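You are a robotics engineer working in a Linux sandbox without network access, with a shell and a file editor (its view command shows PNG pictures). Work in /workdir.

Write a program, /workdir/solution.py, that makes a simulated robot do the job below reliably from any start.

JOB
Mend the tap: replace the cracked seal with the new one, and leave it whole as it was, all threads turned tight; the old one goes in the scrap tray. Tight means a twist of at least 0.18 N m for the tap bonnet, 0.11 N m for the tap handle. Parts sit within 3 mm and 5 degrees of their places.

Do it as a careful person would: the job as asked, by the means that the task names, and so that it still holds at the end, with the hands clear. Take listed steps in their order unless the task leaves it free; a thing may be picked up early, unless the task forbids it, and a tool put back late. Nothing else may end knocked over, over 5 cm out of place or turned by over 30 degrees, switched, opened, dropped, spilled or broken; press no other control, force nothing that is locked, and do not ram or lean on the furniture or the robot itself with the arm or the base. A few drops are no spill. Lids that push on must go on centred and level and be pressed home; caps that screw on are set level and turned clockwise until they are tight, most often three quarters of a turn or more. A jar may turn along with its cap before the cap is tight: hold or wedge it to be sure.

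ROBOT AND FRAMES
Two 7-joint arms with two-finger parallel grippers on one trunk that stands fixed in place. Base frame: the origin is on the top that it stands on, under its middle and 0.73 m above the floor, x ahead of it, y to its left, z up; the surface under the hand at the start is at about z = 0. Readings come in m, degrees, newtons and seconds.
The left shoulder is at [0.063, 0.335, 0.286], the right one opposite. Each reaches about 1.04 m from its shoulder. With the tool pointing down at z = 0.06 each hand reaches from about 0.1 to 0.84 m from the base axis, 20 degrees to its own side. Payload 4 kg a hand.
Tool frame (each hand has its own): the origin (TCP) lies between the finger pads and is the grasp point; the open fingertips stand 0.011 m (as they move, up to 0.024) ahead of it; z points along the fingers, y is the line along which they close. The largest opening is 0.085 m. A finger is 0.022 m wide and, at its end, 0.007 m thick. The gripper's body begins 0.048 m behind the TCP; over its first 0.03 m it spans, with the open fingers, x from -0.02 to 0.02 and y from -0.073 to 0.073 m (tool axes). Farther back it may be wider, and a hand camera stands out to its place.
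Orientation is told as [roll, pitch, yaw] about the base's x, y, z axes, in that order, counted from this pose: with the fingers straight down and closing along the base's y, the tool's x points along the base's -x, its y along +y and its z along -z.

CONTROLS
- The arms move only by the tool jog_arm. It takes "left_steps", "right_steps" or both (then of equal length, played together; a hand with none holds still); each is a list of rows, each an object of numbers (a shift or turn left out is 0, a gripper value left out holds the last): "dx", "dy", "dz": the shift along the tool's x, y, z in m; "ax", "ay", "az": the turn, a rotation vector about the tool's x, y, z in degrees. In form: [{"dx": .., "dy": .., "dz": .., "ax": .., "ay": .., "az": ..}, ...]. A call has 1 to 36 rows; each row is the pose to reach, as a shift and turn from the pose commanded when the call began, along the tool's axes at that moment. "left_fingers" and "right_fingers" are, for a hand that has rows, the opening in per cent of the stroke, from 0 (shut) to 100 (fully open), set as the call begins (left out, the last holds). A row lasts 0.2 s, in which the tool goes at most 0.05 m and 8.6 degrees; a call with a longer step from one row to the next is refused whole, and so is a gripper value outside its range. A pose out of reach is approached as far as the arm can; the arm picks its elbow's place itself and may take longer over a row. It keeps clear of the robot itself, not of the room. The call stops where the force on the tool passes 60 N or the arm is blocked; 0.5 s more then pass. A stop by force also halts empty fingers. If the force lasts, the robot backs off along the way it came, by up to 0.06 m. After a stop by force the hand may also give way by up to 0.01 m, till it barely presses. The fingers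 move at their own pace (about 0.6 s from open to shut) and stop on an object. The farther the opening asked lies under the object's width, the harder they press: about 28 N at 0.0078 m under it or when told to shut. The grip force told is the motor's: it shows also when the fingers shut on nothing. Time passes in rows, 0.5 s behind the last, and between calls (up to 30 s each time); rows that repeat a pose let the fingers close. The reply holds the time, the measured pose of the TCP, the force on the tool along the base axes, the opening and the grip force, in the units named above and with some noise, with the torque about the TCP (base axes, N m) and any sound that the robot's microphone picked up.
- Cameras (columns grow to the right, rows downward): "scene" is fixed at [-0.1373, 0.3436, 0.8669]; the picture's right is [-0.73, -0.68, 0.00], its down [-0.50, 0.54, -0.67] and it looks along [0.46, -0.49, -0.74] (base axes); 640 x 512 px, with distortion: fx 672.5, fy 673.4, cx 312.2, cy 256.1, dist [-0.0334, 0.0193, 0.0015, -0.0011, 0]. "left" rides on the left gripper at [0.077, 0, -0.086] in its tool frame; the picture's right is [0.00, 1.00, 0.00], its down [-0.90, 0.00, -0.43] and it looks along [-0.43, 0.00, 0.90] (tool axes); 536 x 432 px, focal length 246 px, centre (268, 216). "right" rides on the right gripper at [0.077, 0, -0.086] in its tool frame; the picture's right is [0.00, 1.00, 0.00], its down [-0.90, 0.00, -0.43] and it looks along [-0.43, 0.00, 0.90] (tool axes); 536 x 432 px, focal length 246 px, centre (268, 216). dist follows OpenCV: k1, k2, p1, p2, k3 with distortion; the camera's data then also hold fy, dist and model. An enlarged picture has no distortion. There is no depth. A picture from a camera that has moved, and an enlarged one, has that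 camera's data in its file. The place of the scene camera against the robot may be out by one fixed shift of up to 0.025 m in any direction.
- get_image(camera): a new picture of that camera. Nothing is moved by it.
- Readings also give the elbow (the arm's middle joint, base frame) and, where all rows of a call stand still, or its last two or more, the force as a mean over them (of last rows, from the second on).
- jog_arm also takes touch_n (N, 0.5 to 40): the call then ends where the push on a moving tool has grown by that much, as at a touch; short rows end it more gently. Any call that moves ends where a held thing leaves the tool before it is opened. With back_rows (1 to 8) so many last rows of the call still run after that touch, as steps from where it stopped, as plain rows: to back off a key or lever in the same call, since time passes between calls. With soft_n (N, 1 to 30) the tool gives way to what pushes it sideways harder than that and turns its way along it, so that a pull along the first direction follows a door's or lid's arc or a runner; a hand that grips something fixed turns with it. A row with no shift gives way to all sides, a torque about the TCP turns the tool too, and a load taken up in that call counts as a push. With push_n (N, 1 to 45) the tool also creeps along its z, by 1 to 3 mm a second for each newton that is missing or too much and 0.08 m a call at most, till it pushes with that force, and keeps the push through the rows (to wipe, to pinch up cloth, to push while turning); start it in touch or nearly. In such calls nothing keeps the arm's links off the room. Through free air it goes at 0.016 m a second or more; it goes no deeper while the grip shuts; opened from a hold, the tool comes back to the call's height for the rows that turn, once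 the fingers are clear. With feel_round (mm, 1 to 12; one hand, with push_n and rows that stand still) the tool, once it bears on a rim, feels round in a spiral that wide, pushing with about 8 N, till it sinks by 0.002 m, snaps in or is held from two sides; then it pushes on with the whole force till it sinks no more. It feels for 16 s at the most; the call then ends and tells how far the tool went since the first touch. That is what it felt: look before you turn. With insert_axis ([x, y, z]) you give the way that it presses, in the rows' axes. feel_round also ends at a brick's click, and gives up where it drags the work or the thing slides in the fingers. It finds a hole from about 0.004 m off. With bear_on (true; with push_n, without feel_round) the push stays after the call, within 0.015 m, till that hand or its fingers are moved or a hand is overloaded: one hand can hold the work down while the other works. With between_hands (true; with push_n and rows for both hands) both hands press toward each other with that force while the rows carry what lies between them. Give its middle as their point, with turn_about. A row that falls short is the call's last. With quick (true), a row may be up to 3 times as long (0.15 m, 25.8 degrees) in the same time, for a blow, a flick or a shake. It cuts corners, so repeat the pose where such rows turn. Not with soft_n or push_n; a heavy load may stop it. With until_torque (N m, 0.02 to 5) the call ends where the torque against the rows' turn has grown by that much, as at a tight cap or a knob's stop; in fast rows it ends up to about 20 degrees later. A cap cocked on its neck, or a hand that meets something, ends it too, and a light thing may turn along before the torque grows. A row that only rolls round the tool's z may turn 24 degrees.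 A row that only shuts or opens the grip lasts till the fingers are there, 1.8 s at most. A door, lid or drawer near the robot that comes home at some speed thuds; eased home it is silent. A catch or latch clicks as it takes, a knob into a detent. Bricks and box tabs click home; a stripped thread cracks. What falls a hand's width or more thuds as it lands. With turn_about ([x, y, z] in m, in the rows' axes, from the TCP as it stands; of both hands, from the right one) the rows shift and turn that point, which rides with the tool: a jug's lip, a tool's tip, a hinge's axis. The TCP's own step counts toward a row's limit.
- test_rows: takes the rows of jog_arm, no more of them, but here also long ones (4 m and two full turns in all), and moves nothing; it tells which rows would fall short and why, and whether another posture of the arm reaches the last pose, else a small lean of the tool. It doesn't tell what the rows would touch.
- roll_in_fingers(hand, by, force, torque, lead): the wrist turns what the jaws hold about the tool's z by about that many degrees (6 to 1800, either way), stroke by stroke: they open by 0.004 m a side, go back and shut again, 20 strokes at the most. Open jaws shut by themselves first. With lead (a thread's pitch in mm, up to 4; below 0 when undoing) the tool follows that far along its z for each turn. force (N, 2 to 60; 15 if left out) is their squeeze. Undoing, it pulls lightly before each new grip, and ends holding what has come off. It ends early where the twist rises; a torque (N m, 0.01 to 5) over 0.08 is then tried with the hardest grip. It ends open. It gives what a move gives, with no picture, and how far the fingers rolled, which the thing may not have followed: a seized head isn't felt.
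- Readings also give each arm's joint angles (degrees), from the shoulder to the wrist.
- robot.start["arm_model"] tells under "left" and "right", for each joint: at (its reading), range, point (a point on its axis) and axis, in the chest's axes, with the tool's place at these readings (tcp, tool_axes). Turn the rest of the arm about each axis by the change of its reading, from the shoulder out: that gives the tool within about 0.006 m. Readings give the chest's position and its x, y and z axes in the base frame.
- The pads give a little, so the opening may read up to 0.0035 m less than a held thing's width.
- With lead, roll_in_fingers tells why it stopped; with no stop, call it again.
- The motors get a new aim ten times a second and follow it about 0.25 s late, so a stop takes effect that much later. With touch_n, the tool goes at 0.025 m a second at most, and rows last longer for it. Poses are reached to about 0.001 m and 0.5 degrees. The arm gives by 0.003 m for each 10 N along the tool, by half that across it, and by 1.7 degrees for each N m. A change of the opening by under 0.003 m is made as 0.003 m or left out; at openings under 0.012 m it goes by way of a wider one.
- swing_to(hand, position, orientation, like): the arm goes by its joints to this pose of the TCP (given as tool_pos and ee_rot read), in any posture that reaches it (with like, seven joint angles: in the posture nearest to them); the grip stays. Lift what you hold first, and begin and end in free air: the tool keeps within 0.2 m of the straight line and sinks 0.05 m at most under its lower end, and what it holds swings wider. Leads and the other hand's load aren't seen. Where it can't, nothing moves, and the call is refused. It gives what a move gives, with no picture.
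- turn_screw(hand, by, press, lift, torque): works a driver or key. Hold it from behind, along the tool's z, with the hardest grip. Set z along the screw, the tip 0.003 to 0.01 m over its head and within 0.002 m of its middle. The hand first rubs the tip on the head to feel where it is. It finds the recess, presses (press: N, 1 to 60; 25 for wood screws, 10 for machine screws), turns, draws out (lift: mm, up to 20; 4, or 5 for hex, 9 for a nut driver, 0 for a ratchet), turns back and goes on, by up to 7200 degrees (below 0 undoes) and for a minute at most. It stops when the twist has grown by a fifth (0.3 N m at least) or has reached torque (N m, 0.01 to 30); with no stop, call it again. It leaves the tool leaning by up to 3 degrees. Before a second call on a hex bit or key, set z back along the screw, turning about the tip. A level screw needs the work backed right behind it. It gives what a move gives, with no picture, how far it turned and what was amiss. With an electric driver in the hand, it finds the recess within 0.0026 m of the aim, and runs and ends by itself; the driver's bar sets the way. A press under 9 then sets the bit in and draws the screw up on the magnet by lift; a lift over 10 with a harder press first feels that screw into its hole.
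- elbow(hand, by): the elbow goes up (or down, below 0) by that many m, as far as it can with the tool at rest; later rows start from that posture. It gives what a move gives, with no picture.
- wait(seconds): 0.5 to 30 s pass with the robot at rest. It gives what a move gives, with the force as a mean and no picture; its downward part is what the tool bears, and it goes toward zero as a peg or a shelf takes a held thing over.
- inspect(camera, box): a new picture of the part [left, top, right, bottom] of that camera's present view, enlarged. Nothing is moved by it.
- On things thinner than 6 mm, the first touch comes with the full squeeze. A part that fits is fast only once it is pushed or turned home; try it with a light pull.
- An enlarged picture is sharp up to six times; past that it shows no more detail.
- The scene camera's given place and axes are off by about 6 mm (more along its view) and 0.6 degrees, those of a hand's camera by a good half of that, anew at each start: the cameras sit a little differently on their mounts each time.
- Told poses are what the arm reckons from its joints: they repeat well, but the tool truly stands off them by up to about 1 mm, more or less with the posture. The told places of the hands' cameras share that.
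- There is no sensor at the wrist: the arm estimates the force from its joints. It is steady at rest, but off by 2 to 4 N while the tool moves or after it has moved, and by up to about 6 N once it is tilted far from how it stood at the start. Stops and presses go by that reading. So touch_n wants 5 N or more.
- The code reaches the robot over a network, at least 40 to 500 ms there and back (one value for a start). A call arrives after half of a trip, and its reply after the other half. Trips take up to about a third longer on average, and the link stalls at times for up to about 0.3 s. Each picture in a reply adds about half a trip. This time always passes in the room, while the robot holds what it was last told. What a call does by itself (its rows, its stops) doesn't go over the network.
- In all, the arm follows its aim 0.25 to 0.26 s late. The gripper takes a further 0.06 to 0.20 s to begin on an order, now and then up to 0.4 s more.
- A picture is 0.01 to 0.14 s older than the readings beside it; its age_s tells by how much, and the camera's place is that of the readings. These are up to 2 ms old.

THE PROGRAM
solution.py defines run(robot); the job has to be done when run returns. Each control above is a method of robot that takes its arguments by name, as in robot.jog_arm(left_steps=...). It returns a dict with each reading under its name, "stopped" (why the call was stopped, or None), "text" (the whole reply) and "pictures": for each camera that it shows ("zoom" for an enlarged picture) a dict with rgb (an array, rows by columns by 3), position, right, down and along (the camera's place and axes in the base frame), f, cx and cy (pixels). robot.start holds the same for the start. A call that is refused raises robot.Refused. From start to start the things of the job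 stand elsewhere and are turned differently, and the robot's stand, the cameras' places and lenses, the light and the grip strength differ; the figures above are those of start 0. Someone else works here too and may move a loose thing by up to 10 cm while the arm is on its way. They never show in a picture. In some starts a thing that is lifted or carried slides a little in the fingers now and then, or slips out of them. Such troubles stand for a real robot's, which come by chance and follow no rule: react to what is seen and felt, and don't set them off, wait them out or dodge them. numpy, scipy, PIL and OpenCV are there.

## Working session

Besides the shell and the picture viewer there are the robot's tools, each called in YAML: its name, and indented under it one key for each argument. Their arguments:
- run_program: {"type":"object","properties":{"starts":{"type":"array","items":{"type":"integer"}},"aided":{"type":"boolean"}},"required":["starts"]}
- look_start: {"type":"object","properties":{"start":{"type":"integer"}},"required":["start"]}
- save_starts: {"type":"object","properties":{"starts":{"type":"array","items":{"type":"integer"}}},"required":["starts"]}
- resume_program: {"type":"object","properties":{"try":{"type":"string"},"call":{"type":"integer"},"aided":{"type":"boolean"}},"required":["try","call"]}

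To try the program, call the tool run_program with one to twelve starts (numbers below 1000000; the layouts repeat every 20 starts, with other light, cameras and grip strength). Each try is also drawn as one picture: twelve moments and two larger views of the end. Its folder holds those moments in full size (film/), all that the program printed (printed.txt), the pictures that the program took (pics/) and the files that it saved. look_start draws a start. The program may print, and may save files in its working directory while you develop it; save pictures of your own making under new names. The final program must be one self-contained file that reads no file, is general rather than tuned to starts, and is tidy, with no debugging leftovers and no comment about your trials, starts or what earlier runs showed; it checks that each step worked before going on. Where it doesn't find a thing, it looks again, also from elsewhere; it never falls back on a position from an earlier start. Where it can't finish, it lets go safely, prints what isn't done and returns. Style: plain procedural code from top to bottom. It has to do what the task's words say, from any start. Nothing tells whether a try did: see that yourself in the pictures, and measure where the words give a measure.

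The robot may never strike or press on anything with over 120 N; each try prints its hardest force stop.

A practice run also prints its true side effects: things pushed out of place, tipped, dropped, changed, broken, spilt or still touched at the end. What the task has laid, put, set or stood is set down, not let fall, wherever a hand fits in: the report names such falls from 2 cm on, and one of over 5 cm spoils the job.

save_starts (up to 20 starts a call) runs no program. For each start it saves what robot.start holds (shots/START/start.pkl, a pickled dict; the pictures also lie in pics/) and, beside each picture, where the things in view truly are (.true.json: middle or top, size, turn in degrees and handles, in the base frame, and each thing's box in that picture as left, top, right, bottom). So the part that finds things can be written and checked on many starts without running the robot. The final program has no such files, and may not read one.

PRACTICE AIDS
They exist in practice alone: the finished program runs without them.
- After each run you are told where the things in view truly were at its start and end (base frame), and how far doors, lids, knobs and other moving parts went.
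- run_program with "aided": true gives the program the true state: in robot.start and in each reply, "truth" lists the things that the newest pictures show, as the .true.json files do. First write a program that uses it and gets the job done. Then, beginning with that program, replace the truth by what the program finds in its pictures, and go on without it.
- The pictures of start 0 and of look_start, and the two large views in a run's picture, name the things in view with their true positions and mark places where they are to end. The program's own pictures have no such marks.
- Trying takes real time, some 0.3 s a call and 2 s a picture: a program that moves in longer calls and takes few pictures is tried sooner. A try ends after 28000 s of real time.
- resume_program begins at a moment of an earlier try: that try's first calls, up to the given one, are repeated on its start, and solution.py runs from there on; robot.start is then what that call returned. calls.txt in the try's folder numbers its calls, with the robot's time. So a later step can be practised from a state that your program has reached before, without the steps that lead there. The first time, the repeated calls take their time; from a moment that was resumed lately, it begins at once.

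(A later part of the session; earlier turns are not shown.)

View /workdir/w/m.png

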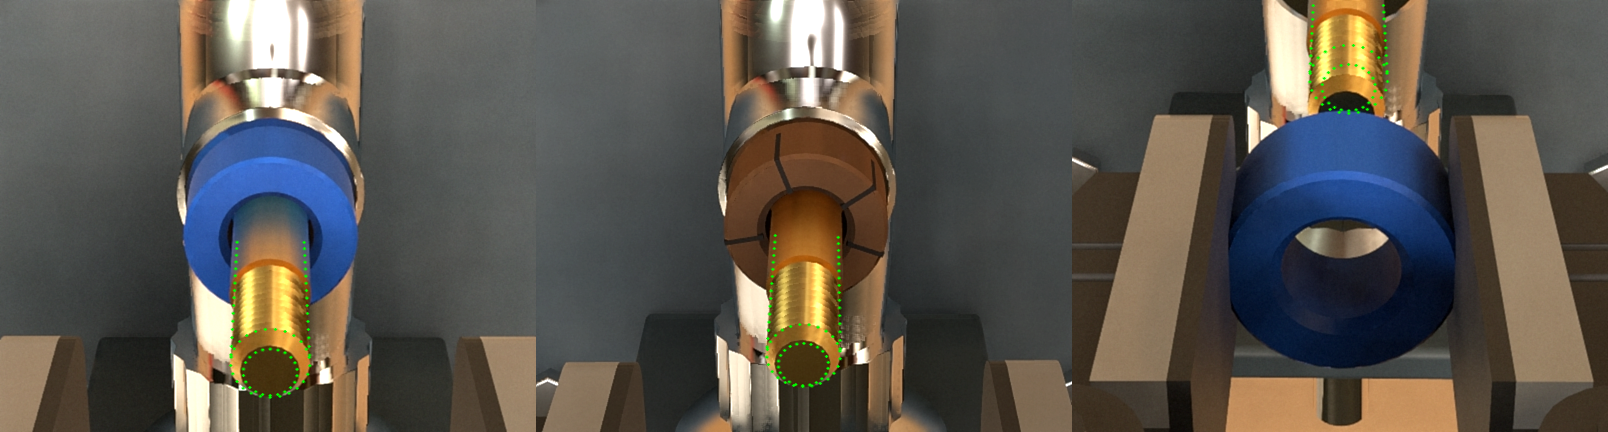

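```bash
cd /workdir/w && cat build.sh && wc -l p_head.py v_core.py v_plan.py p_move.py p_job.py d_hooks.py && cat p_head.py v_core.py
```

```text
cd /workdir/w
cat p_head.py v_core.py > all.py; printf '\n\n' >> all.py; cat v_plan.py p_move.py p_job.py >> all.py
if [ "$1" = final ]; then cp all.py ../solution.py; else cat all.py d_hooks.py $2 > ../solution.py; fi
python3 -m pyflakes all.py 2>/dev/null; python3 -c "import ast;ast.parse(open('/workdir/solution.py').read())"
   53 p_head.py
  197 v_core.py
  118 v_plan.py
  273 p_move.py
  447 p_job.py
   65 d_hooks.py
 1153 total
"""Mend the tap: handle and bonnet off, cracked seal into the scrap tray, new seal on, all screwed tight again.

Lengths are in metres unless marked. A pose is [x, y, z, roll, pitch, yaw] of a tool, angles in degrees.
One arm works at a time while the other waits at its side.
"""
import cv2
import numpy as np
from scipy.optimize import least_squares
from scipy.spatial.transform import Rotation

UP = np.array([0.0, 0.0, 1.0])
SIDE = {'left': 1, 'right': -1}
SHOULDER = np.array([0.063, 0.335, 0.286])
FINGERTIP = 0.024
STUD_TOP = 0.128
STROKE = 120

# The table top as a map of square cells.
CELL = 0.002
CELLS = np.stack(np.meshgrid(np.arange(-0.12, 0.66, CELL), np.arange(-0.56, 0.6, CELL), 0.0, indexing='ij'), -1)[:, :, 0]
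WORK_AREA = (CELLS[..., 0] > -0.06) & (CELLS[..., 0] < 0.56) & (abs(CELLS[..., 1] - 0.02) < 0.48)
MAST_CELLS = (abs(CELLS[..., 0] + 0.02) < 0.09) & (abs(CELLS[..., 1]) < 0.034) | (np.linalg.norm(CELLS, axis=2) < 0.05)
ARM_CELLS = np.hypot(CELLS[..., 0] - SHOULDER[0], abs(CELLS[..., 1]) - SHOULDER[1]) < 0.048
ROBOT_CELLS = MAST_CELLS | ARM_CELLS

# Edges of a finger pad as its camera sees them: both ends (mm, y from the pad's face), points, brighter side.
PAD_EDGES = [((8, 0.2, 21.45), (-8, 0.2, 21.45), 12, -1), ((-11.2, 0.2, 19), (-11.2, 0.2, -12), 20, -1),
             ((10.9, 5.5, 17.75), (10.9, 2.5, 17.75), 6, -1), ((10.9, 6.8, -12), (10.9, 6.8, 10), 10, 1),
             ((10.9, 1.7, 17), (10.9, 1.7, -12), 12, 1), ((10.9, 3, -16.2), (10.9, 6.5, -16.2), 8, 1),
             ((-11.2, 0.8, -16.1), (-11.2, 3, -16.1), 5, -1)]

# The round parts. profile, rims, flanks and bore are (radius, height) in mm; seat is the height of the centre
# on the whole tap; the pads take hold `grip` above the centre, `depth` ahead of the tool's origin.
HANDLE = dict(name='handle', width=0.0305, height=0.079, seat=0.1535, grip=0.0245, depth=0.0, pitch=0.00125, turns=6,
              profile=[(12, 0), (12, 17), (11.2, 18), (15.5, 59), (15.5, 72), (10, 79)], bore=0,
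              rims=[(12, 0), (12, 17), (15.7, 59), (15.8, 66), (15.5, 72), (10, 79)],
              flanks=[((12, 1), (12, 16), 5), ((11.4, 20), (15.3, 57), 14)])
BONNET = dict(name='bonnet', width=0.034, height=0.023, seat=0.0895, grip=0.0, depth=0.016, pitch=0.0015, turns=3,
              profile=[(17.3, 0), (17.3, 19), (16.5, 22), (15.7, 23)], bore=5.4,
              rims=[(17.3, 0), (17.2, 19), (15.7, 23), (5.5, 23)], flanks=[((17.3, 1), (17.3, 18), 6)])
NEW_SEAL = dict(name='new seal', width=0.0207, height=0.011, seat=0.0915, grip=0.0, depth=0.021, pitch=0.0, turns=0,
                profile=[(10.5, 0), (10.5, 10.2), (9.7, 11)], bore=5.2,
                rims=[(10.5, 0.5), (10.5, 10.2), (6.3, 11), (5.2, 1)], flanks=[((10.5, 1), (10.5, 9), 4)])
OLD_SEAL = dict(NEW_SEAL, name='cracked seal')

state = {}  # the robot, its last readings, the commanded poses, the cameras, what is held
world = {}  # where things were last seen


class Unfinished(Exception):
    """A step that could not be done."""


# ---------------------------------------------------------------- pictures and edges

def unit(v):
    return v / np.linalg.norm(v, axis=-1, keepdims=True)


def turned(rotvec):
    return Rotation.from_rotvec(rotvec).as_matrix()


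def project(pic, points):
    """Pixel places of points of the base frame."""
    d = np.asarray(points) - pic['position']
    scale = pic['f'] / np.maximum(d @ pic['along'], 1e-3)
    return np.stack([pic['cx'] + scale * (d @ pic['right']), pic['cy'] + scale * (d @ pic['down'])], -1)


def on_level(pic, uv, z):
    """Where the rays of these pixels meet the level plane at height z."""
    uv = np.asarray(uv, float)
    ray = pic['f'] * pic['along'] + (uv[..., :1] - pic['cx']) * pic['right'] + (uv[..., 1:] - pic['cy']) * pic['down']
    return pic['position'] + ray * (z - pic['position'][2]) / ray[..., 2:]


def sample(image, uv):
    flat = (uv.reshape(len(uv), -1, 2) - 0.5).astype(np.float32)
    values = cv2.remap(image, flat[..., 0], flat[..., 1], cv2.INTER_LINEAR, borderMode=cv2.BORDER_REPLICATE)
    return values.reshape(uv.shape[:-1] + image.shape[2:])


def tones(pic, blur):
    """The picture blurred, on a scale that gives dark and bright edges a like weight."""
    if ('tones', blur) not in pic:
        pic['tones', blur] = 60 * np.log(cv2.GaussianBlur(pic['rgb'].astype(np.float32), (0, 0), blur) + 40)
    return pic['tones', blur]


def in_picture(pic, uv, margin=3):
    return ((uv > margin) & (uv < np.array(pic['rgb'].shape[1::-1]) - margin)).all(-1)


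def in_pixels(pic, points, tangents):
    """Pixel places of edge points, and the directions across the edges."""
    uv = project(pic, points)
    along = unit(project(pic, points + 1e-4 * tangents) - uv)
    return uv, along[..., ::-1] * [1, -1]


def nearest_edges(pic, uv, across, sign, reach):
    """Offset to the clearest edge near each point, and a weight from 0 to 1 for it."""
    steps = np.arange(-reach - 1, reach + 1.01, 0.5)
    profile = sample(tones(pic, 1.0), uv[:, None] + steps[None, :, None] * across[:, None])
    change, steps = profile[:, 2:] - profile[:, :-2], steps[1:-1]
    strength = np.linalg.norm(change, axis=2) * (change.sum(2) * np.reshape(sign, (-1, 1)) >= 0)
    peak = np.zeros_like(strength, bool)
    peak[:, 1:-1] = (strength[:, 1:-1] >= strength[:, :-2]) & (strength[:, 1:-1] > strength[:, 2:])
    worth = peak * strength / (strength + 6) * np.exp(-0.5 * (steps / reach) ** 2)
    k, rows = np.clip(worth.argmax(1), 1, len(steps) - 2), np.arange(len(uv))
    a, b, c = strength[rows, k - 1], strength[rows, k], strength[rows, k + 1]
    offset = steps[k] + 0.5 * np.clip((a - c) / (2 * (a - 2 * b + c) - 1e-9), -1, 1)
    return offset, b / (b + 2) * (b > 1.0) * peak[rows, k] * in_picture(pic, uv)


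def fit_edges(pic, pixels, start, expected, spread, reach, sign=0):
    """One round of drawing a model's edges, pixels(values), onto those of the picture."""
    uv, across = pixels(start)
    offset, weight = nearest_edges(pic, uv, across, sign, reach)
    target, scale = uv + offset[:, None] * across, max(0.7, reach / 4)

    def misses(values):
        return ((pixels(values)[0] - target) * across).sum(1)

    def cost(values):
        e = misses(values) / scale
        return np.r_[weight * np.sign(e) * np.sqrt(np.log1p(e * e)), (values - expected) / spread]

    values = least_squares(cost, start, x_scale=spread, max_nfev=8).x
    matched = (abs(misses(values)) < 1.2) & (weight > 0)
    return values, matched.sum() / max(in_picture(pic, uv).sum(), len(uv) / 2)


def best_shift(pic, points, tangents, shifts, width, sign=None):
    """The shift that lays the edge points best on edges about `width` pixels wide, and its score."""
    across = in_pixels(pic, points, tangents)[1] * width
    image = tones(pic, width / 2)
    scores = []
    for some in np.array_split(shifts, len(shifts) // 2000 + 1):
        uv = project(pic, points + some[:, None])
        change = sample(image, uv + across) - sample(image, uv - across)
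        change = np.linalg.norm(change, axis=2) if sign is None else change.mean(2) * sign
        scores.append(np.mean(change / (abs(change) + 15) * in_picture(pic, uv), 1))
    scores = np.concatenate(scores)
    return shifts[scores.argmax()], scores.max()


def grid(step, *halves):
    axes = [np.arange(-round(half / step), round(half / step) + 1) * step for half in halves]
    return np.stack(np.meshgrid(*axes), -1).reshape(-1, len(halves))


def line(a, b, count):
    a, b = np.array(a, float), np.array(b, float)
    return np.linspace(a, b, count), np.tile(unit(b - a), (count, 1))


def joined(edges):
    return np.vstack([e[0] for e in edges]), np.vstack([e[1] for e in edges])


# ---------------------------------------------------------------- the hand cameras' true places

def remounted(pic, mount):
    """The picture with its camera shifted and turned (tool axes) from the told place."""
    axes = pic['tool'][1]
    turn = turned(axes @ mount[3:])
    return dict(pic, position=pic['position'] + axes @ mount[:3],
                **{name: turn @ pic[name] for name in ('right', 'down', 'along')})


def fit_mount(pic):
    """How far a hand's camera is off its told place, from the edges of that hand's finger pads."""
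    edges, sign = [], []
    for side in (1, -1):
        for a, b, count, brighter in PAD_EDGES:
            a, b = ((np.array(end) / 1000 + [0, pic['opening'] / 2, 0]) * [1, side, 1] for end in (a, b))
            edges.append(line(a, b, count))
            sign += [brighter * side] * count
    (origin, axes), (points, tangents), sign = pic['tool'], joined(edges), np.array(sign)
    points, tangents = origin + points @ axes.T, tangents @ axes.T
    shift, _ = best_shift(pic, points, tangents, grid(0.0007, 0.011, 0.009, 0.014) @ axes.T, 4, sign)
    mount, spread = np.r_[-shift @ axes, 0, 0, 0], np.array([0.003, 0.003, 0.004, 0.004, 0.004, 0.004])
    for reach in (6, 4, 2, 2):
        mount, match = fit_edges(pic, lambda m: in_pixels(remounted(pic, m), points, tangents),
                                 mount, np.zeros(6), spread, reach, sign)
    return mount, match


# ---------------------------------------------------------------- round parts

def hidden_by_fingers(pic, points):
    origin, axes = pic['tool']
    eye, points = (pic['position'] - origin) @ axes, (points - origin) @ axes
    path = points[:, None] + np.linspace(0, 0.5, 40)[None, :, None] * (eye - points)[:, None]
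    x, y, z = abs(path[..., 0]), abs(path[..., 1]) - pic['opening'] / 2, path[..., 2]
    pads = (x < 0.012) & (y > -0.0005) & (y < 0.008) & (z < 0.025)
    links = (x < 0.016) & (y > 0.004) & (y < 0.025) & (z < 0.012)
    return (pads | links).any(1)


def outline(pic, part, centre, axis):
    """Points and tangents of the rims and flanks of a round part that the camera can see."""
    radii, heights = np.array(part['profile']).T / 1000
    foot = centre - axis * heights[-1] / 2
    eye = pic['position'] - foot
    eye_height = eye @ axis
    eye_out = np.linalg.norm(eye - eye_height * axis)
    u = (eye - eye_height * axis) / eye_out
    v = np.cross(axis, u)
    edges = []
    for radius, height in np.array(part['rims']) / 1000:
        angle = np.linspace(-np.pi, np.pi, int(16 + 2400 * radius), endpoint=False)[:, None]
        edges.append((foot + height * axis + radius * (np.cos(angle) * u + np.sin(angle) * v),
                      np.cos(angle) * v - np.sin(angle) * u))
    for (r0, z0), (r1, z1), count in part['flanks']:
        cosine = (r0 + (r1 - r0) / (z1 - z0) * (eye_height * 1000 - z0)) / 1000 / eye_out
        for side in (1, -1) if abs(cosine) < 1 else ():
            out = cosine * u + side * np.sqrt(1 - cosine ** 2) * v
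            edges.append(line(foot + (r0 * out + z0 * axis) / 1000, foot + (r1 * out + z1 * axis) / 1000, count))
    points, tangents = joined(edges)
    path = points[:, None] - foot + np.geomspace(0.0005, 0.1, 40)[None, :, None] * unit(pic['position'] - points)[:, None]
    up = path @ axis
    out = np.linalg.norm(path - up[..., None] * axis, axis=2)
    solid = (up > 2e-4) & (up < heights[-1] - 2e-4) & (out < np.interp(up, heights, radii) - 3e-4)
    solid &= out > part['bore'] / 1000 + 2e-4 if part['bore'] else True
    seen = ~solid.any(1) & ~hidden_by_fingers(pic, points)
    return points[seen], tangents[seen]


def fit_part(pic, part, centre, axis, spread, frame=np.eye(3), reaches=(6, 4, 2, 2)):
    """A round part's centre and axis drawn onto the picture, and the share of its edges that match.

    spread tells how far it may shift along, and turn about, the axes of the frame.
    """
    values, match = np.zeros(6), 0.0
    for reach in reaches:
        here, turn = centre + frame @ values[:3], turned(frame @ values[3:])
        points, tangents = outline(pic, part, here, turn @ axis)
        if len(points) < 20:
            return centre, axis, 0.0
        points, tangents = (points - here) @ turn, tangents @ turn

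        def pixels(v):
            q = turned(frame @ v[3:])
            return in_pixels(pic, centre + frame @ v[:3] + points @ q.T, tangents @ q.T)

        values, match = fit_edges(pic, pixels, values, np.zeros(6), np.array(spread), reach)
    return centre + frame @ values[:3], turned(frame @ values[3:]) @ axis, match
```

```bash
cd /workdir/w && cat v_plan.py p_move.py
```

```text
# ---------------------------------------------------------------- the table seen from above

def plan_view(pic, z=0.0):
    """The picture laid onto the table's cells, as log colours against the table's own, and the cells seen."""
    points = CELLS + z * UP
    uv = project(pic, points)
    ray = unit(points - pic['position']) @ pic['tool'][1]
    beside_gap = abs(ray[..., 1]) > pic['opening'] / 0.3 - 0.03
    behind_hand = (ray[..., 0] < -0.57 * ray[..., 2]) & beside_gap | (ray[..., 0] < -1.4 * ray[..., 2])
    seen = in_picture(pic, uv) & ~behind_hand
    colour = np.log(sample(cv2.GaussianBlur(pic['rgb'].astype(np.float32), (0, 0), 0.7), uv) + 12)
    return colour - np.median(colour[seen & WORK_AREA], axis=0), seen


def blobs(mask, least_area):
    """Masks of the connected patches of at least that area, the largest first."""
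    count, labels, stats, _ = cv2.connectedComponentsWithStats(mask.astype(np.uint8))
    areas = stats[:, cv2.CC_STAT_AREA] * CELL ** 2
    return [labels == k for k in np.argsort(-areas) if k > 0 and areas[k] >= least_area]


def disc(radius):
    size = 2 * int(round(radius / CELL)) + 1
    return cv2.getStructuringElement(cv2.MORPH_ELLIPSE, (size, size))


def grown(mask, radius):
    return cv2.dilate(mask.astype(np.uint8), disc(radius)) > 0


def shrunk(mask, radius):
    return cv2.erode(mask.astype(np.uint8), disc(radius)) > 0


def hull(mask):
    filled = np.zeros(mask.shape, np.uint8)
    return cv2.fillConvexPoly(filled, cv2.convexHull(cv2.findNonZero(mask.astype(np.uint8))), 1) > 0


def box_cells(place, x0, x1, half_y):
    """The cells under a box, given in the axes of a place (x, y, heading)."""
    local = (CELLS - [place[0], place[1], 0]) @ turned(place[2] * UP)
    return (local[..., 0] > x0) & (local[..., 0] < x1) & (abs(local[..., 1]) < half_y)


def leaflet_cells(pic):
    colour, seen = plan_view(pic)
    pale = seen & (colour[..., 2] - colour[..., 0] > 0.2) & (colour[..., 1] > 0.2) & (CELLS[..., 0] > 0.15)
    found = blobs(grown(shrunk(pale, 0.004), 0.012), 0.012)
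    return hull(found[0]) if found else np.zeros(seen.shape, bool)


def spot_tray(pic):
    """Place (x, y, heading) of the red tray, or None."""
    colour, seen = plan_view(pic, 0.025)
    for blob in blobs(seen & WORK_AREA & (colour[..., 0] - colour[..., 1] > 0.3), 0.004):
        (x, y), sides, angle = cv2.minAreaRect(CELLS[blob][:, :2].astype(np.float32))
        if abs(max(sides) - 0.132) < 0.016 and abs(min(sides) - 0.102) < 0.016:
            return np.array([x, y, np.radians(angle if sides[0] > sides[1] else angle + 90)])
    return None


def spot_blue(pic, printed):
    """Middle of the bluest seal-sized patch that is no print on the leaflet, or None."""
    colour, seen = plan_view(pic, 0.008)
    blue = colour[..., 2] - colour[..., 1]
    found = [b for b in blobs(seen & WORK_AREA & ~printed & ~ROBOT_CELLS & (blue > 0.48), 6e-5) if b.sum() * CELL ** 2 < 9e-4]
    return CELLS[max(found, key=lambda b: blue[b].max())].mean(0) + 0.0055 * UP if found else None


def plate_edges(place):
    """The top edges of the tap's base plate; the place is that of the tap's upright axis."""
    front, back, side, z = -0.0206, 0.1002, 0.0701, 0.0047
    edges = [line((front, -0.025, z), (front, -0.065, z), 8), line((front, 0.065, z), (front, 0.025, z), 8),
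             line((-0.015, -side, z), (0.095, -side, z), 18), line((0.095, side, z), (-0.015, side, z), 18),
             line((back, -0.066, z), (back, -0.048, z), 5), line((back, 0.048, z), (back, 0.066, z), 5)]
    (points, tangents), turn = joined(edges), turned(place[2] * UP)
    return points @ turn.T + [place[0], place[1], 0], tangents @ turn.T


def fit_plate(pic, place, reaches):
    match = 0.0
    for reach in reaches:
        place, match = fit_edges(pic, lambda p: in_pixels(pic, *plate_edges(p)), place, place,
                                 np.array([0.01, 0.01, 0.1]), reach)
    return place, match


def spot_tap(pic, printed):
    """Place (x, y, heading) of the tap, from its grey plate and the handle over it, or None."""
    colour, seen = plan_view(pic, 0.005)
    grey = seen & WORK_AREA & ~printed & ~ROBOT_CELLS & (colour[..., 2] - colour[..., 0] > 0.38)
    share = cv2.filter2D(grey.astype(np.float32), -1, disc(0.06) / disc(0.06).sum())
    if share.max() < 0.4:
        return None
    middle = CELLS[share > 0.9 * share.max()].mean(0)
    trials = []
    for heading in np.radians(np.arange(-180, 180, 5)):
        place = np.r_[middle[:2] - 0.04 * np.array([np.cos(heading), np.sin(heading)]), heading]
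        shift, score = best_shift(pic, *plate_edges(place), grid(0.003, 0.03, 0.03, 0), 1.5)
        place[:2] += shift[:2]
        handle = outline(pic, HANDLE, np.r_[place[:2], HANDLE['seat']], UP)
        trials.append((score + best_shift(pic, *handle, grid(0.002, 0.004, 0.004, 0), 1.5)[1], place))
    place, match = fit_plate(pic, max(trials, key=lambda t: t[0])[1], (3, 2))
    return place if match > 0.55 else None


def clutter_cells(pic):
    """Cells that show something other than bare table, and the cells seen."""
    colour, seen = plan_view(pic)
    smooth = cv2.medianBlur(colour, 5)
    odd = (smooth[..., 2] - smooth[..., 0] > 0.24) | (abs(smooth[..., 0] - smooth[..., 1]) > 0.2) | (smooth[..., 0] < -0.55)
    slope = np.hypot(*np.gradient(smooth[..., 0] + 0.5 * (smooth[..., 0] - smooth[..., 2])))
    return (odd | (slope > 0.045)) & shrunk(seen, 0.006), shrunk(seen, 0.006)


def round_cells(place, radius):
    return np.hypot(CELLS[..., 0] - place[0], CELLS[..., 1] - place[1]) < radius


# ---------------------------------------------------------------- moving an arm

def axes_of(pose):
    return Rotation.from_euler('xyz', pose[3:], degrees=True).as_matrix() @ np.diag([-1.0, 1.0, -1.0])


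def raised(pose, by):
    return pose + [0, 0, by, 0, 0, 0]


def reading(hand, name):
    return np.array(state['readings'][f'{hand}_{name}'])


def measured(hand):
    return np.r_[reading(hand, 'tool_pos'), reading(hand, 'ee_rot')]


def rows_to(hand, poses):
    start = state['aim'][hand]
    axes, rows = axes_of(start), []
    for pose in poses:
        turn = Rotation.from_matrix(axes.T @ axes_of(pose)).as_rotvec(degrees=True)
        rows.append(dict(zip(('dx', 'dy', 'dz', 'ax', 'ay', 'az'), map(float, np.r_[(pose - start)[:3] @ axes, turn]))))
    return {f'{hand}_steps': rows}


def jog(hand, poses, opening=None, bound=False, **options):
    """Play these poses as rows; True unless the call was stopped. bound: the tool holds on to something fixed."""
    if opening is not None:
        options[f'{hand}_fingers'] = float(np.clip(opening / 0.085 * 100, 0, 100))
    state['readings'] = state['robot'].jog_arm(**rows_to(hand, poses), **options)
    stopped, miss = state['readings']['stopped'], measured(hand) - poses[-1]
    if stopped or 'push_n' in options or np.linalg.norm(miss[:3]) > (0.006 if bound else 0.0015) or max(abs(miss[3:])) > 3:
        state['aim'][hand] = measured(hand)
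    else:
        state['aim'][hand] = poses[-1] + (0 if bound else 0.25) * miss
    return not stopped


def straight(start, end, pace=0.04, turn=8.0):
    angle = np.linalg.norm(end[3:] - start[3:])
    count = int(max(1, np.ceil(np.linalg.norm(end[:3] - start[:3]) / pace), np.ceil(angle / turn)))
    return list(np.linspace(start, end, count + 1)[1:])


def glide(hand, poses, opening=None, **options):
    """Play a path of any length; True unless it was stopped."""
    chunk = 20 if abs(poses[-1][5] - state['aim'][hand][5]) > 150 else 36
    return all(jog(hand, poses[k:k + chunk], opening if k == 0 else None, **options) for k in range(0, len(poses), chunk))


def feel_to(hand, pose, force=9, pace=0.005):
    """Go slowly toward a pose; True if nothing was touched on the way."""
    return glide(hand, straight(state['aim'][hand], pose, pace), touch_n=force)


def is_at(hand, pose):
    miss = measured(hand) - pose
    return np.linalg.norm(miss[:3]) < 0.003 and max(abs(miss[3:])) < 2


def go(hand, *waypoints, opening=None):
    """Go through free air by these poses, and make sure of the last one."""
    for _ in range(3):
        corners = [state['aim'][hand], *waypoints]
        path = [pose for a, b in zip(corners, corners[1:]) for pose in straight(a, b)]
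        whole = glide(hand, path + path[-1:], opening)
        check_hold()
        if is_at(hand, waypoints[-1]):
            return
        if not whole:
            break
        waypoints = waypoints[-1:]
    raise Unfinished(f'the {hand} arm did not get to where it was sent')


def set_fingers(hand, opening):
    jog(hand, [state['aim'][hand]], opening, bound=True)


# ---------------------------------------------------------------- room for the hand

def height_map(without=None):
    """How high things stand on each cell of the table, leaving out one part."""
    heights = np.where(world['clutter'], 0.034, 0.0)
    tap = world['tap']
    layers = [(box_cells(tap, -0.021, 0.1, 0.07), 0.01), (box_cells(tap, -0.06, 0.115, 0.014), 0.075),
              (box_cells(tap, 0.045, 0.07, 0.028), 0.085), (box_cells(tap, 0.066, 0.078, 0.045), 0.106),
              (world['leaflet'], 0.27), (MAST_CELLS, 0.108), (ARM_CELLS, 0.34)]
    if world['tray'] is not None:
        layers.append((box_cells(world['tray'], -0.066, 0.066, 0.051), 0.026))
    if without != 'stud':
        layers.append((round_cells(tap, 0.017), 0.195 if 'handle' in world['on tap'] else STUD_TOP))
    for name, (part, centre, axis) in world['loose'].items():
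        reach = part['height'] / 2 * np.hypot(*axis[:2]) + part['width'] / 2
        if name != without:
            layers.append((round_cells(centre, reach), 2 * centre[2]))
    for cells, height in layers:
        heights[cells] = np.maximum(heights[cells], height)
    return heights


def obstacles(without=None):
    """The tops of the things on the table, as a thinned list of points."""
    heights = cv2.dilate(height_map(without), np.ones((3, 3), np.uint8))[1::3, 1::3]
    return (CELLS[1::3, 1::3] + heights[..., None] * UP)[heights > 0]


def hand_balls(opening):
    """The hand as balls (x, y, z, radius) in tool axes."""
    balls = [(0, 0, z, 0.047) for z in (-0.11, -0.16, -0.21, -0.26, -0.31)]
    for side in (1, -1):
        pad = opening / 2 + 0.004
        balls += [(x, side * pad, z, 0.005) for x in (-0.007, 0.007) for z in (0.019, 0.005)]
        balls += [(0, side * (pad + 0.009), -0.008, 0.015), (0, side * (pad / 2 + 0.031), -0.035, 0.018),
                  (0, side * 0.044, -0.068, 0.024), (0.085, side * 0.01, -0.097, 0.028)]
    return np.array(balls)


def clearance(pose, balls, tops):
    """The least gap between the hand at this pose and the things on the table, up to 0.05."""
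    centres = pose[:3] + balls[:, :3] @ axes_of(pose).T
    near = tops[np.linalg.norm(tops[:, :2] - centres[:, :2].mean(0), axis=1) < 0.25]
    gaps = centres[:, None] - near
    gaps[..., 2] = np.maximum(gaps[..., 2], 0)
    return min(0.05, (np.linalg.norm(gaps, axis=2) - balls[:, 3:]).min(initial=1))


def bearing(hand, place):
    """The yaw at which the hand's camera would point at its own shoulder: the wrist's end of travel."""
    return np.degrees(np.arctan2(place[1] - SIDE[hand] * SHOULDER[1], place[0] - SHOULDER[0]))


def easy_yaw(hand, place, wish=0.0):
    return np.clip(wish, *np.sort(bearing(hand, place) + SIDE[hand] * np.array([25, 160])))


def strain(hand, pose):
    """How awkward a pose is for this arm: under 1 is comfortable, over 10 is out of the question."""
    along = axes_of(pose)[:, 2]
    wrist = pose[:3] - 0.3125 * along
    out = wrist - SHOULDER * [1, SIDE[hand], 1]
    reach = np.linalg.norm(out)
    cramped = max(0, 0.29 - reach) + max(0, reach - 0.68)
    forearm = np.arcsin(out[2] / reach) - np.arccos(np.clip((reach ** 2 - 0.0783) / (0.6286 * reach), -1, 1))
    bend = np.degrees(np.arccos(along @ (np.cos(forearm) * unit(out * [1, 1, 0]) + np.sin(forearm) * UP)))
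    twisted = abs(pose[5] - easy_yaw(hand, wrist, pose[5])) + max(0, bend - 105)
    return (cramped / 0.016) ** 2 + (twisted / 5) ** 2 + (pose[4] / 22) ** 2 + abs(pose[5]) / 150


def crowding(pose, opening, tops):
    """How hemmed in the hand is at a pose, on the scale of strain."""
    return ((0.05 - clearance(pose, hand_balls(opening), tops)) / 0.036) ** 8


def route(hand, goal):
    """Waypoints to a pose: up as far as needed, across, and straight down."""
    start, balls, tops = state['aim'][hand], hand_balls(float(reading(hand, 'width'))), obstacles()
    if state['held']:
        part, centre, axis = state['held']
        balls = np.vstack([balls] + [[*(centre + axis * k * part['height'] / 2), part['width'] / 2] for k in (-0.7, 0.7)])
    if np.linalg.norm((goal - start)[:2]) < 0.012 and max(abs(goal - start)[3:]) < 12:
        return [goal]
    tops, options = tops[tops[:, 2] < 0.3], []
    for level in np.arange(min(start[2], goal[2]), 0.37, 0.02).tolist() + [0.37]:
        ends = [raised(pose, max(0, level - pose[2])) for pose in (start, goal)]
        gap = min(clearance(pose, balls, tops) for pose in [ends[0]] + straight(*ends, 0.02, 12))
        options.append((min(gap, 0.022), -level, ends))
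        if gap > 0.022:
            break
    ends = max(options, key=lambda option: option[:2])[2]
    return ends[0:1] * bool(ends[0][2] > start[2]) + ends[1:] * bool(ends[1][2] > goal[2]) + [goal]


def rest_pose(hand):
    return np.array([0.28, 0.55 * SIDE[hand], 0.42, 0, 0, 80 * SIDE[hand]])


def travel(hand, goal, opening=None):
    go(hand, *route(hand, goal), opening=opening)


def make_way_for(hand):
    other = 'left' if hand == 'right' else 'right'
    if not is_at(other, rest_pose(other)):
        travel(other, rest_pose(other))


def first_in_reach(options):
    """The least costly of the options (cost, hand, poses) that its arm can follow."""
    for cost, hand, poses in sorted(options, key=lambda option: option[0])[:25]:
        if cost < 40:
            make_way_for(hand)
            text = state['robot'].test_rows(**rows_to(hand, route(hand, poses[0]) + poses[1:]))['text']
            if 'fall short' not in text:
                return hand, poses
    raise Unfinished('neither arm has a clear way to the place')


# ---------------------------------------------------------------- looking

def with_tool(hand, pic):
    pose = measured(hand)
    pic = dict(pic, tool=(pose[:3], axes_of(pose)), opening=float(reading(hand, 'width')))
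    return remounted(pic, state['mount'][hand])


def wide_view(hand):
    pic = with_tool(hand, state['robot'].get_image(camera=hand)['pictures'][hand])
    origin, axes = pic['tool']
    state['camera'][hand] = dict(pic, position=(pic['position'] - origin) @ axes,
                                 **{name: pic[name] @ axes for name in ('right', 'down', 'along')})
    return pic


def close_view(hand, centre, radius):
    """An enlarged picture of a ball of that radius round a point."""
    camera, pose = state['camera'][hand], measured(hand)
    point = (centre - pose[:3]) @ axes_of(pose)
    size = np.array(camera['rgb'].shape[1::-1])
    share = np.clip(2 * camera['f'] * radius / max((point - camera['position']) @ camera['along'], 0.01) / size[1], 0.18, 1)
    corner = np.clip(project(camera, point) - share * size / 2, 0, (1 - share) * size)
    box = [int(v) for v in (*corner, *np.minimum(corner + share * size, size))]
    return with_tool(hand, state['robot'].inspect(camera=hand, box=box)['pictures']['zoom'])


def calibrate(hand):
    """Find the true place of a hand's camera; False if the fingers were not seen well enough."""
    state['mount'][hand] = np.zeros(6)
    wide_view(hand)
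    pose = measured(hand)
    state['mount'][hand], match = fit_mount(close_view(hand, pose[:3] - 0.004 * axes_of(pose)[:, 2], 0.033))
    return match > 0.8


def see_part(hand, part, centre, axis, radius):
    """Centre, axis and match of a part that lies within this radius of where it is expected."""
    pic = close_view(hand, centre, np.hypot(part['height'], part['width']) / 2 + radius + 0.004)
    pixel = np.linalg.norm(centre - pic['position']) / pic['f']
    step = max(3 * pixel, radius / 40)
    shift, _ = best_shift(pic, *outline(pic, part, centre, axis), grid(step, radius, radius, 0), step / pixel)
    return fit_part(pic, part, centre + shift, axis, [0.003, 0.003, 0.0004, 0.005, 0.005, 0.005]) + (pic,)


def see_held(hand):
    """Measure how the held part sits in the fingers; True if it sits as it was thought to."""
    part, centre, axis = state['held']
    pose = measured(hand)
    origin, axes = pose[:3], axes_of(pose)
    pic = close_view(hand, origin + axes @ centre, np.hypot(part['height'], part['width']) / 2 + 0.008)
    pivot = centre + part['grip'] * axis
    spread, fits = [0.003, 0.001, 0.003, 0.03, 0.08, 0.03], []
    for tilts, reach in (([0], 0.002), (np.arange(-30, 31, 5), 0.012)):
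        trials = []
        for tilt in tilts:
            turn = turned([0, np.radians(tilt), 0])
            guess, along = origin + axes @ (pivot + turn @ (centre - pivot)), axes @ turn @ axis
            shifts = grid(0.0006, reach, 0, reach) @ axes.T
            shift, score = best_shift(pic, *outline(pic, part, guess, along), shifts, 3)
            trials.append((score, guess + shift, along))
        for _, guess, along in sorted(trials, key=lambda trial: -trial[0])[:3]:
            fits.append(fit_part(pic, part, guess, along, spread, axes))
        seen, along, match = max(fits, key=lambda fit: fit[2])
        if match > 0.7:
            break
    if match < 0.4:
        return True
    seen, along = (seen - origin) @ axes, along @ axes
    state['held'] = (part, seen, along)
    return np.linalg.norm(seen - centre) < 0.001 and along @ axis > np.cos(np.radians(2))
```

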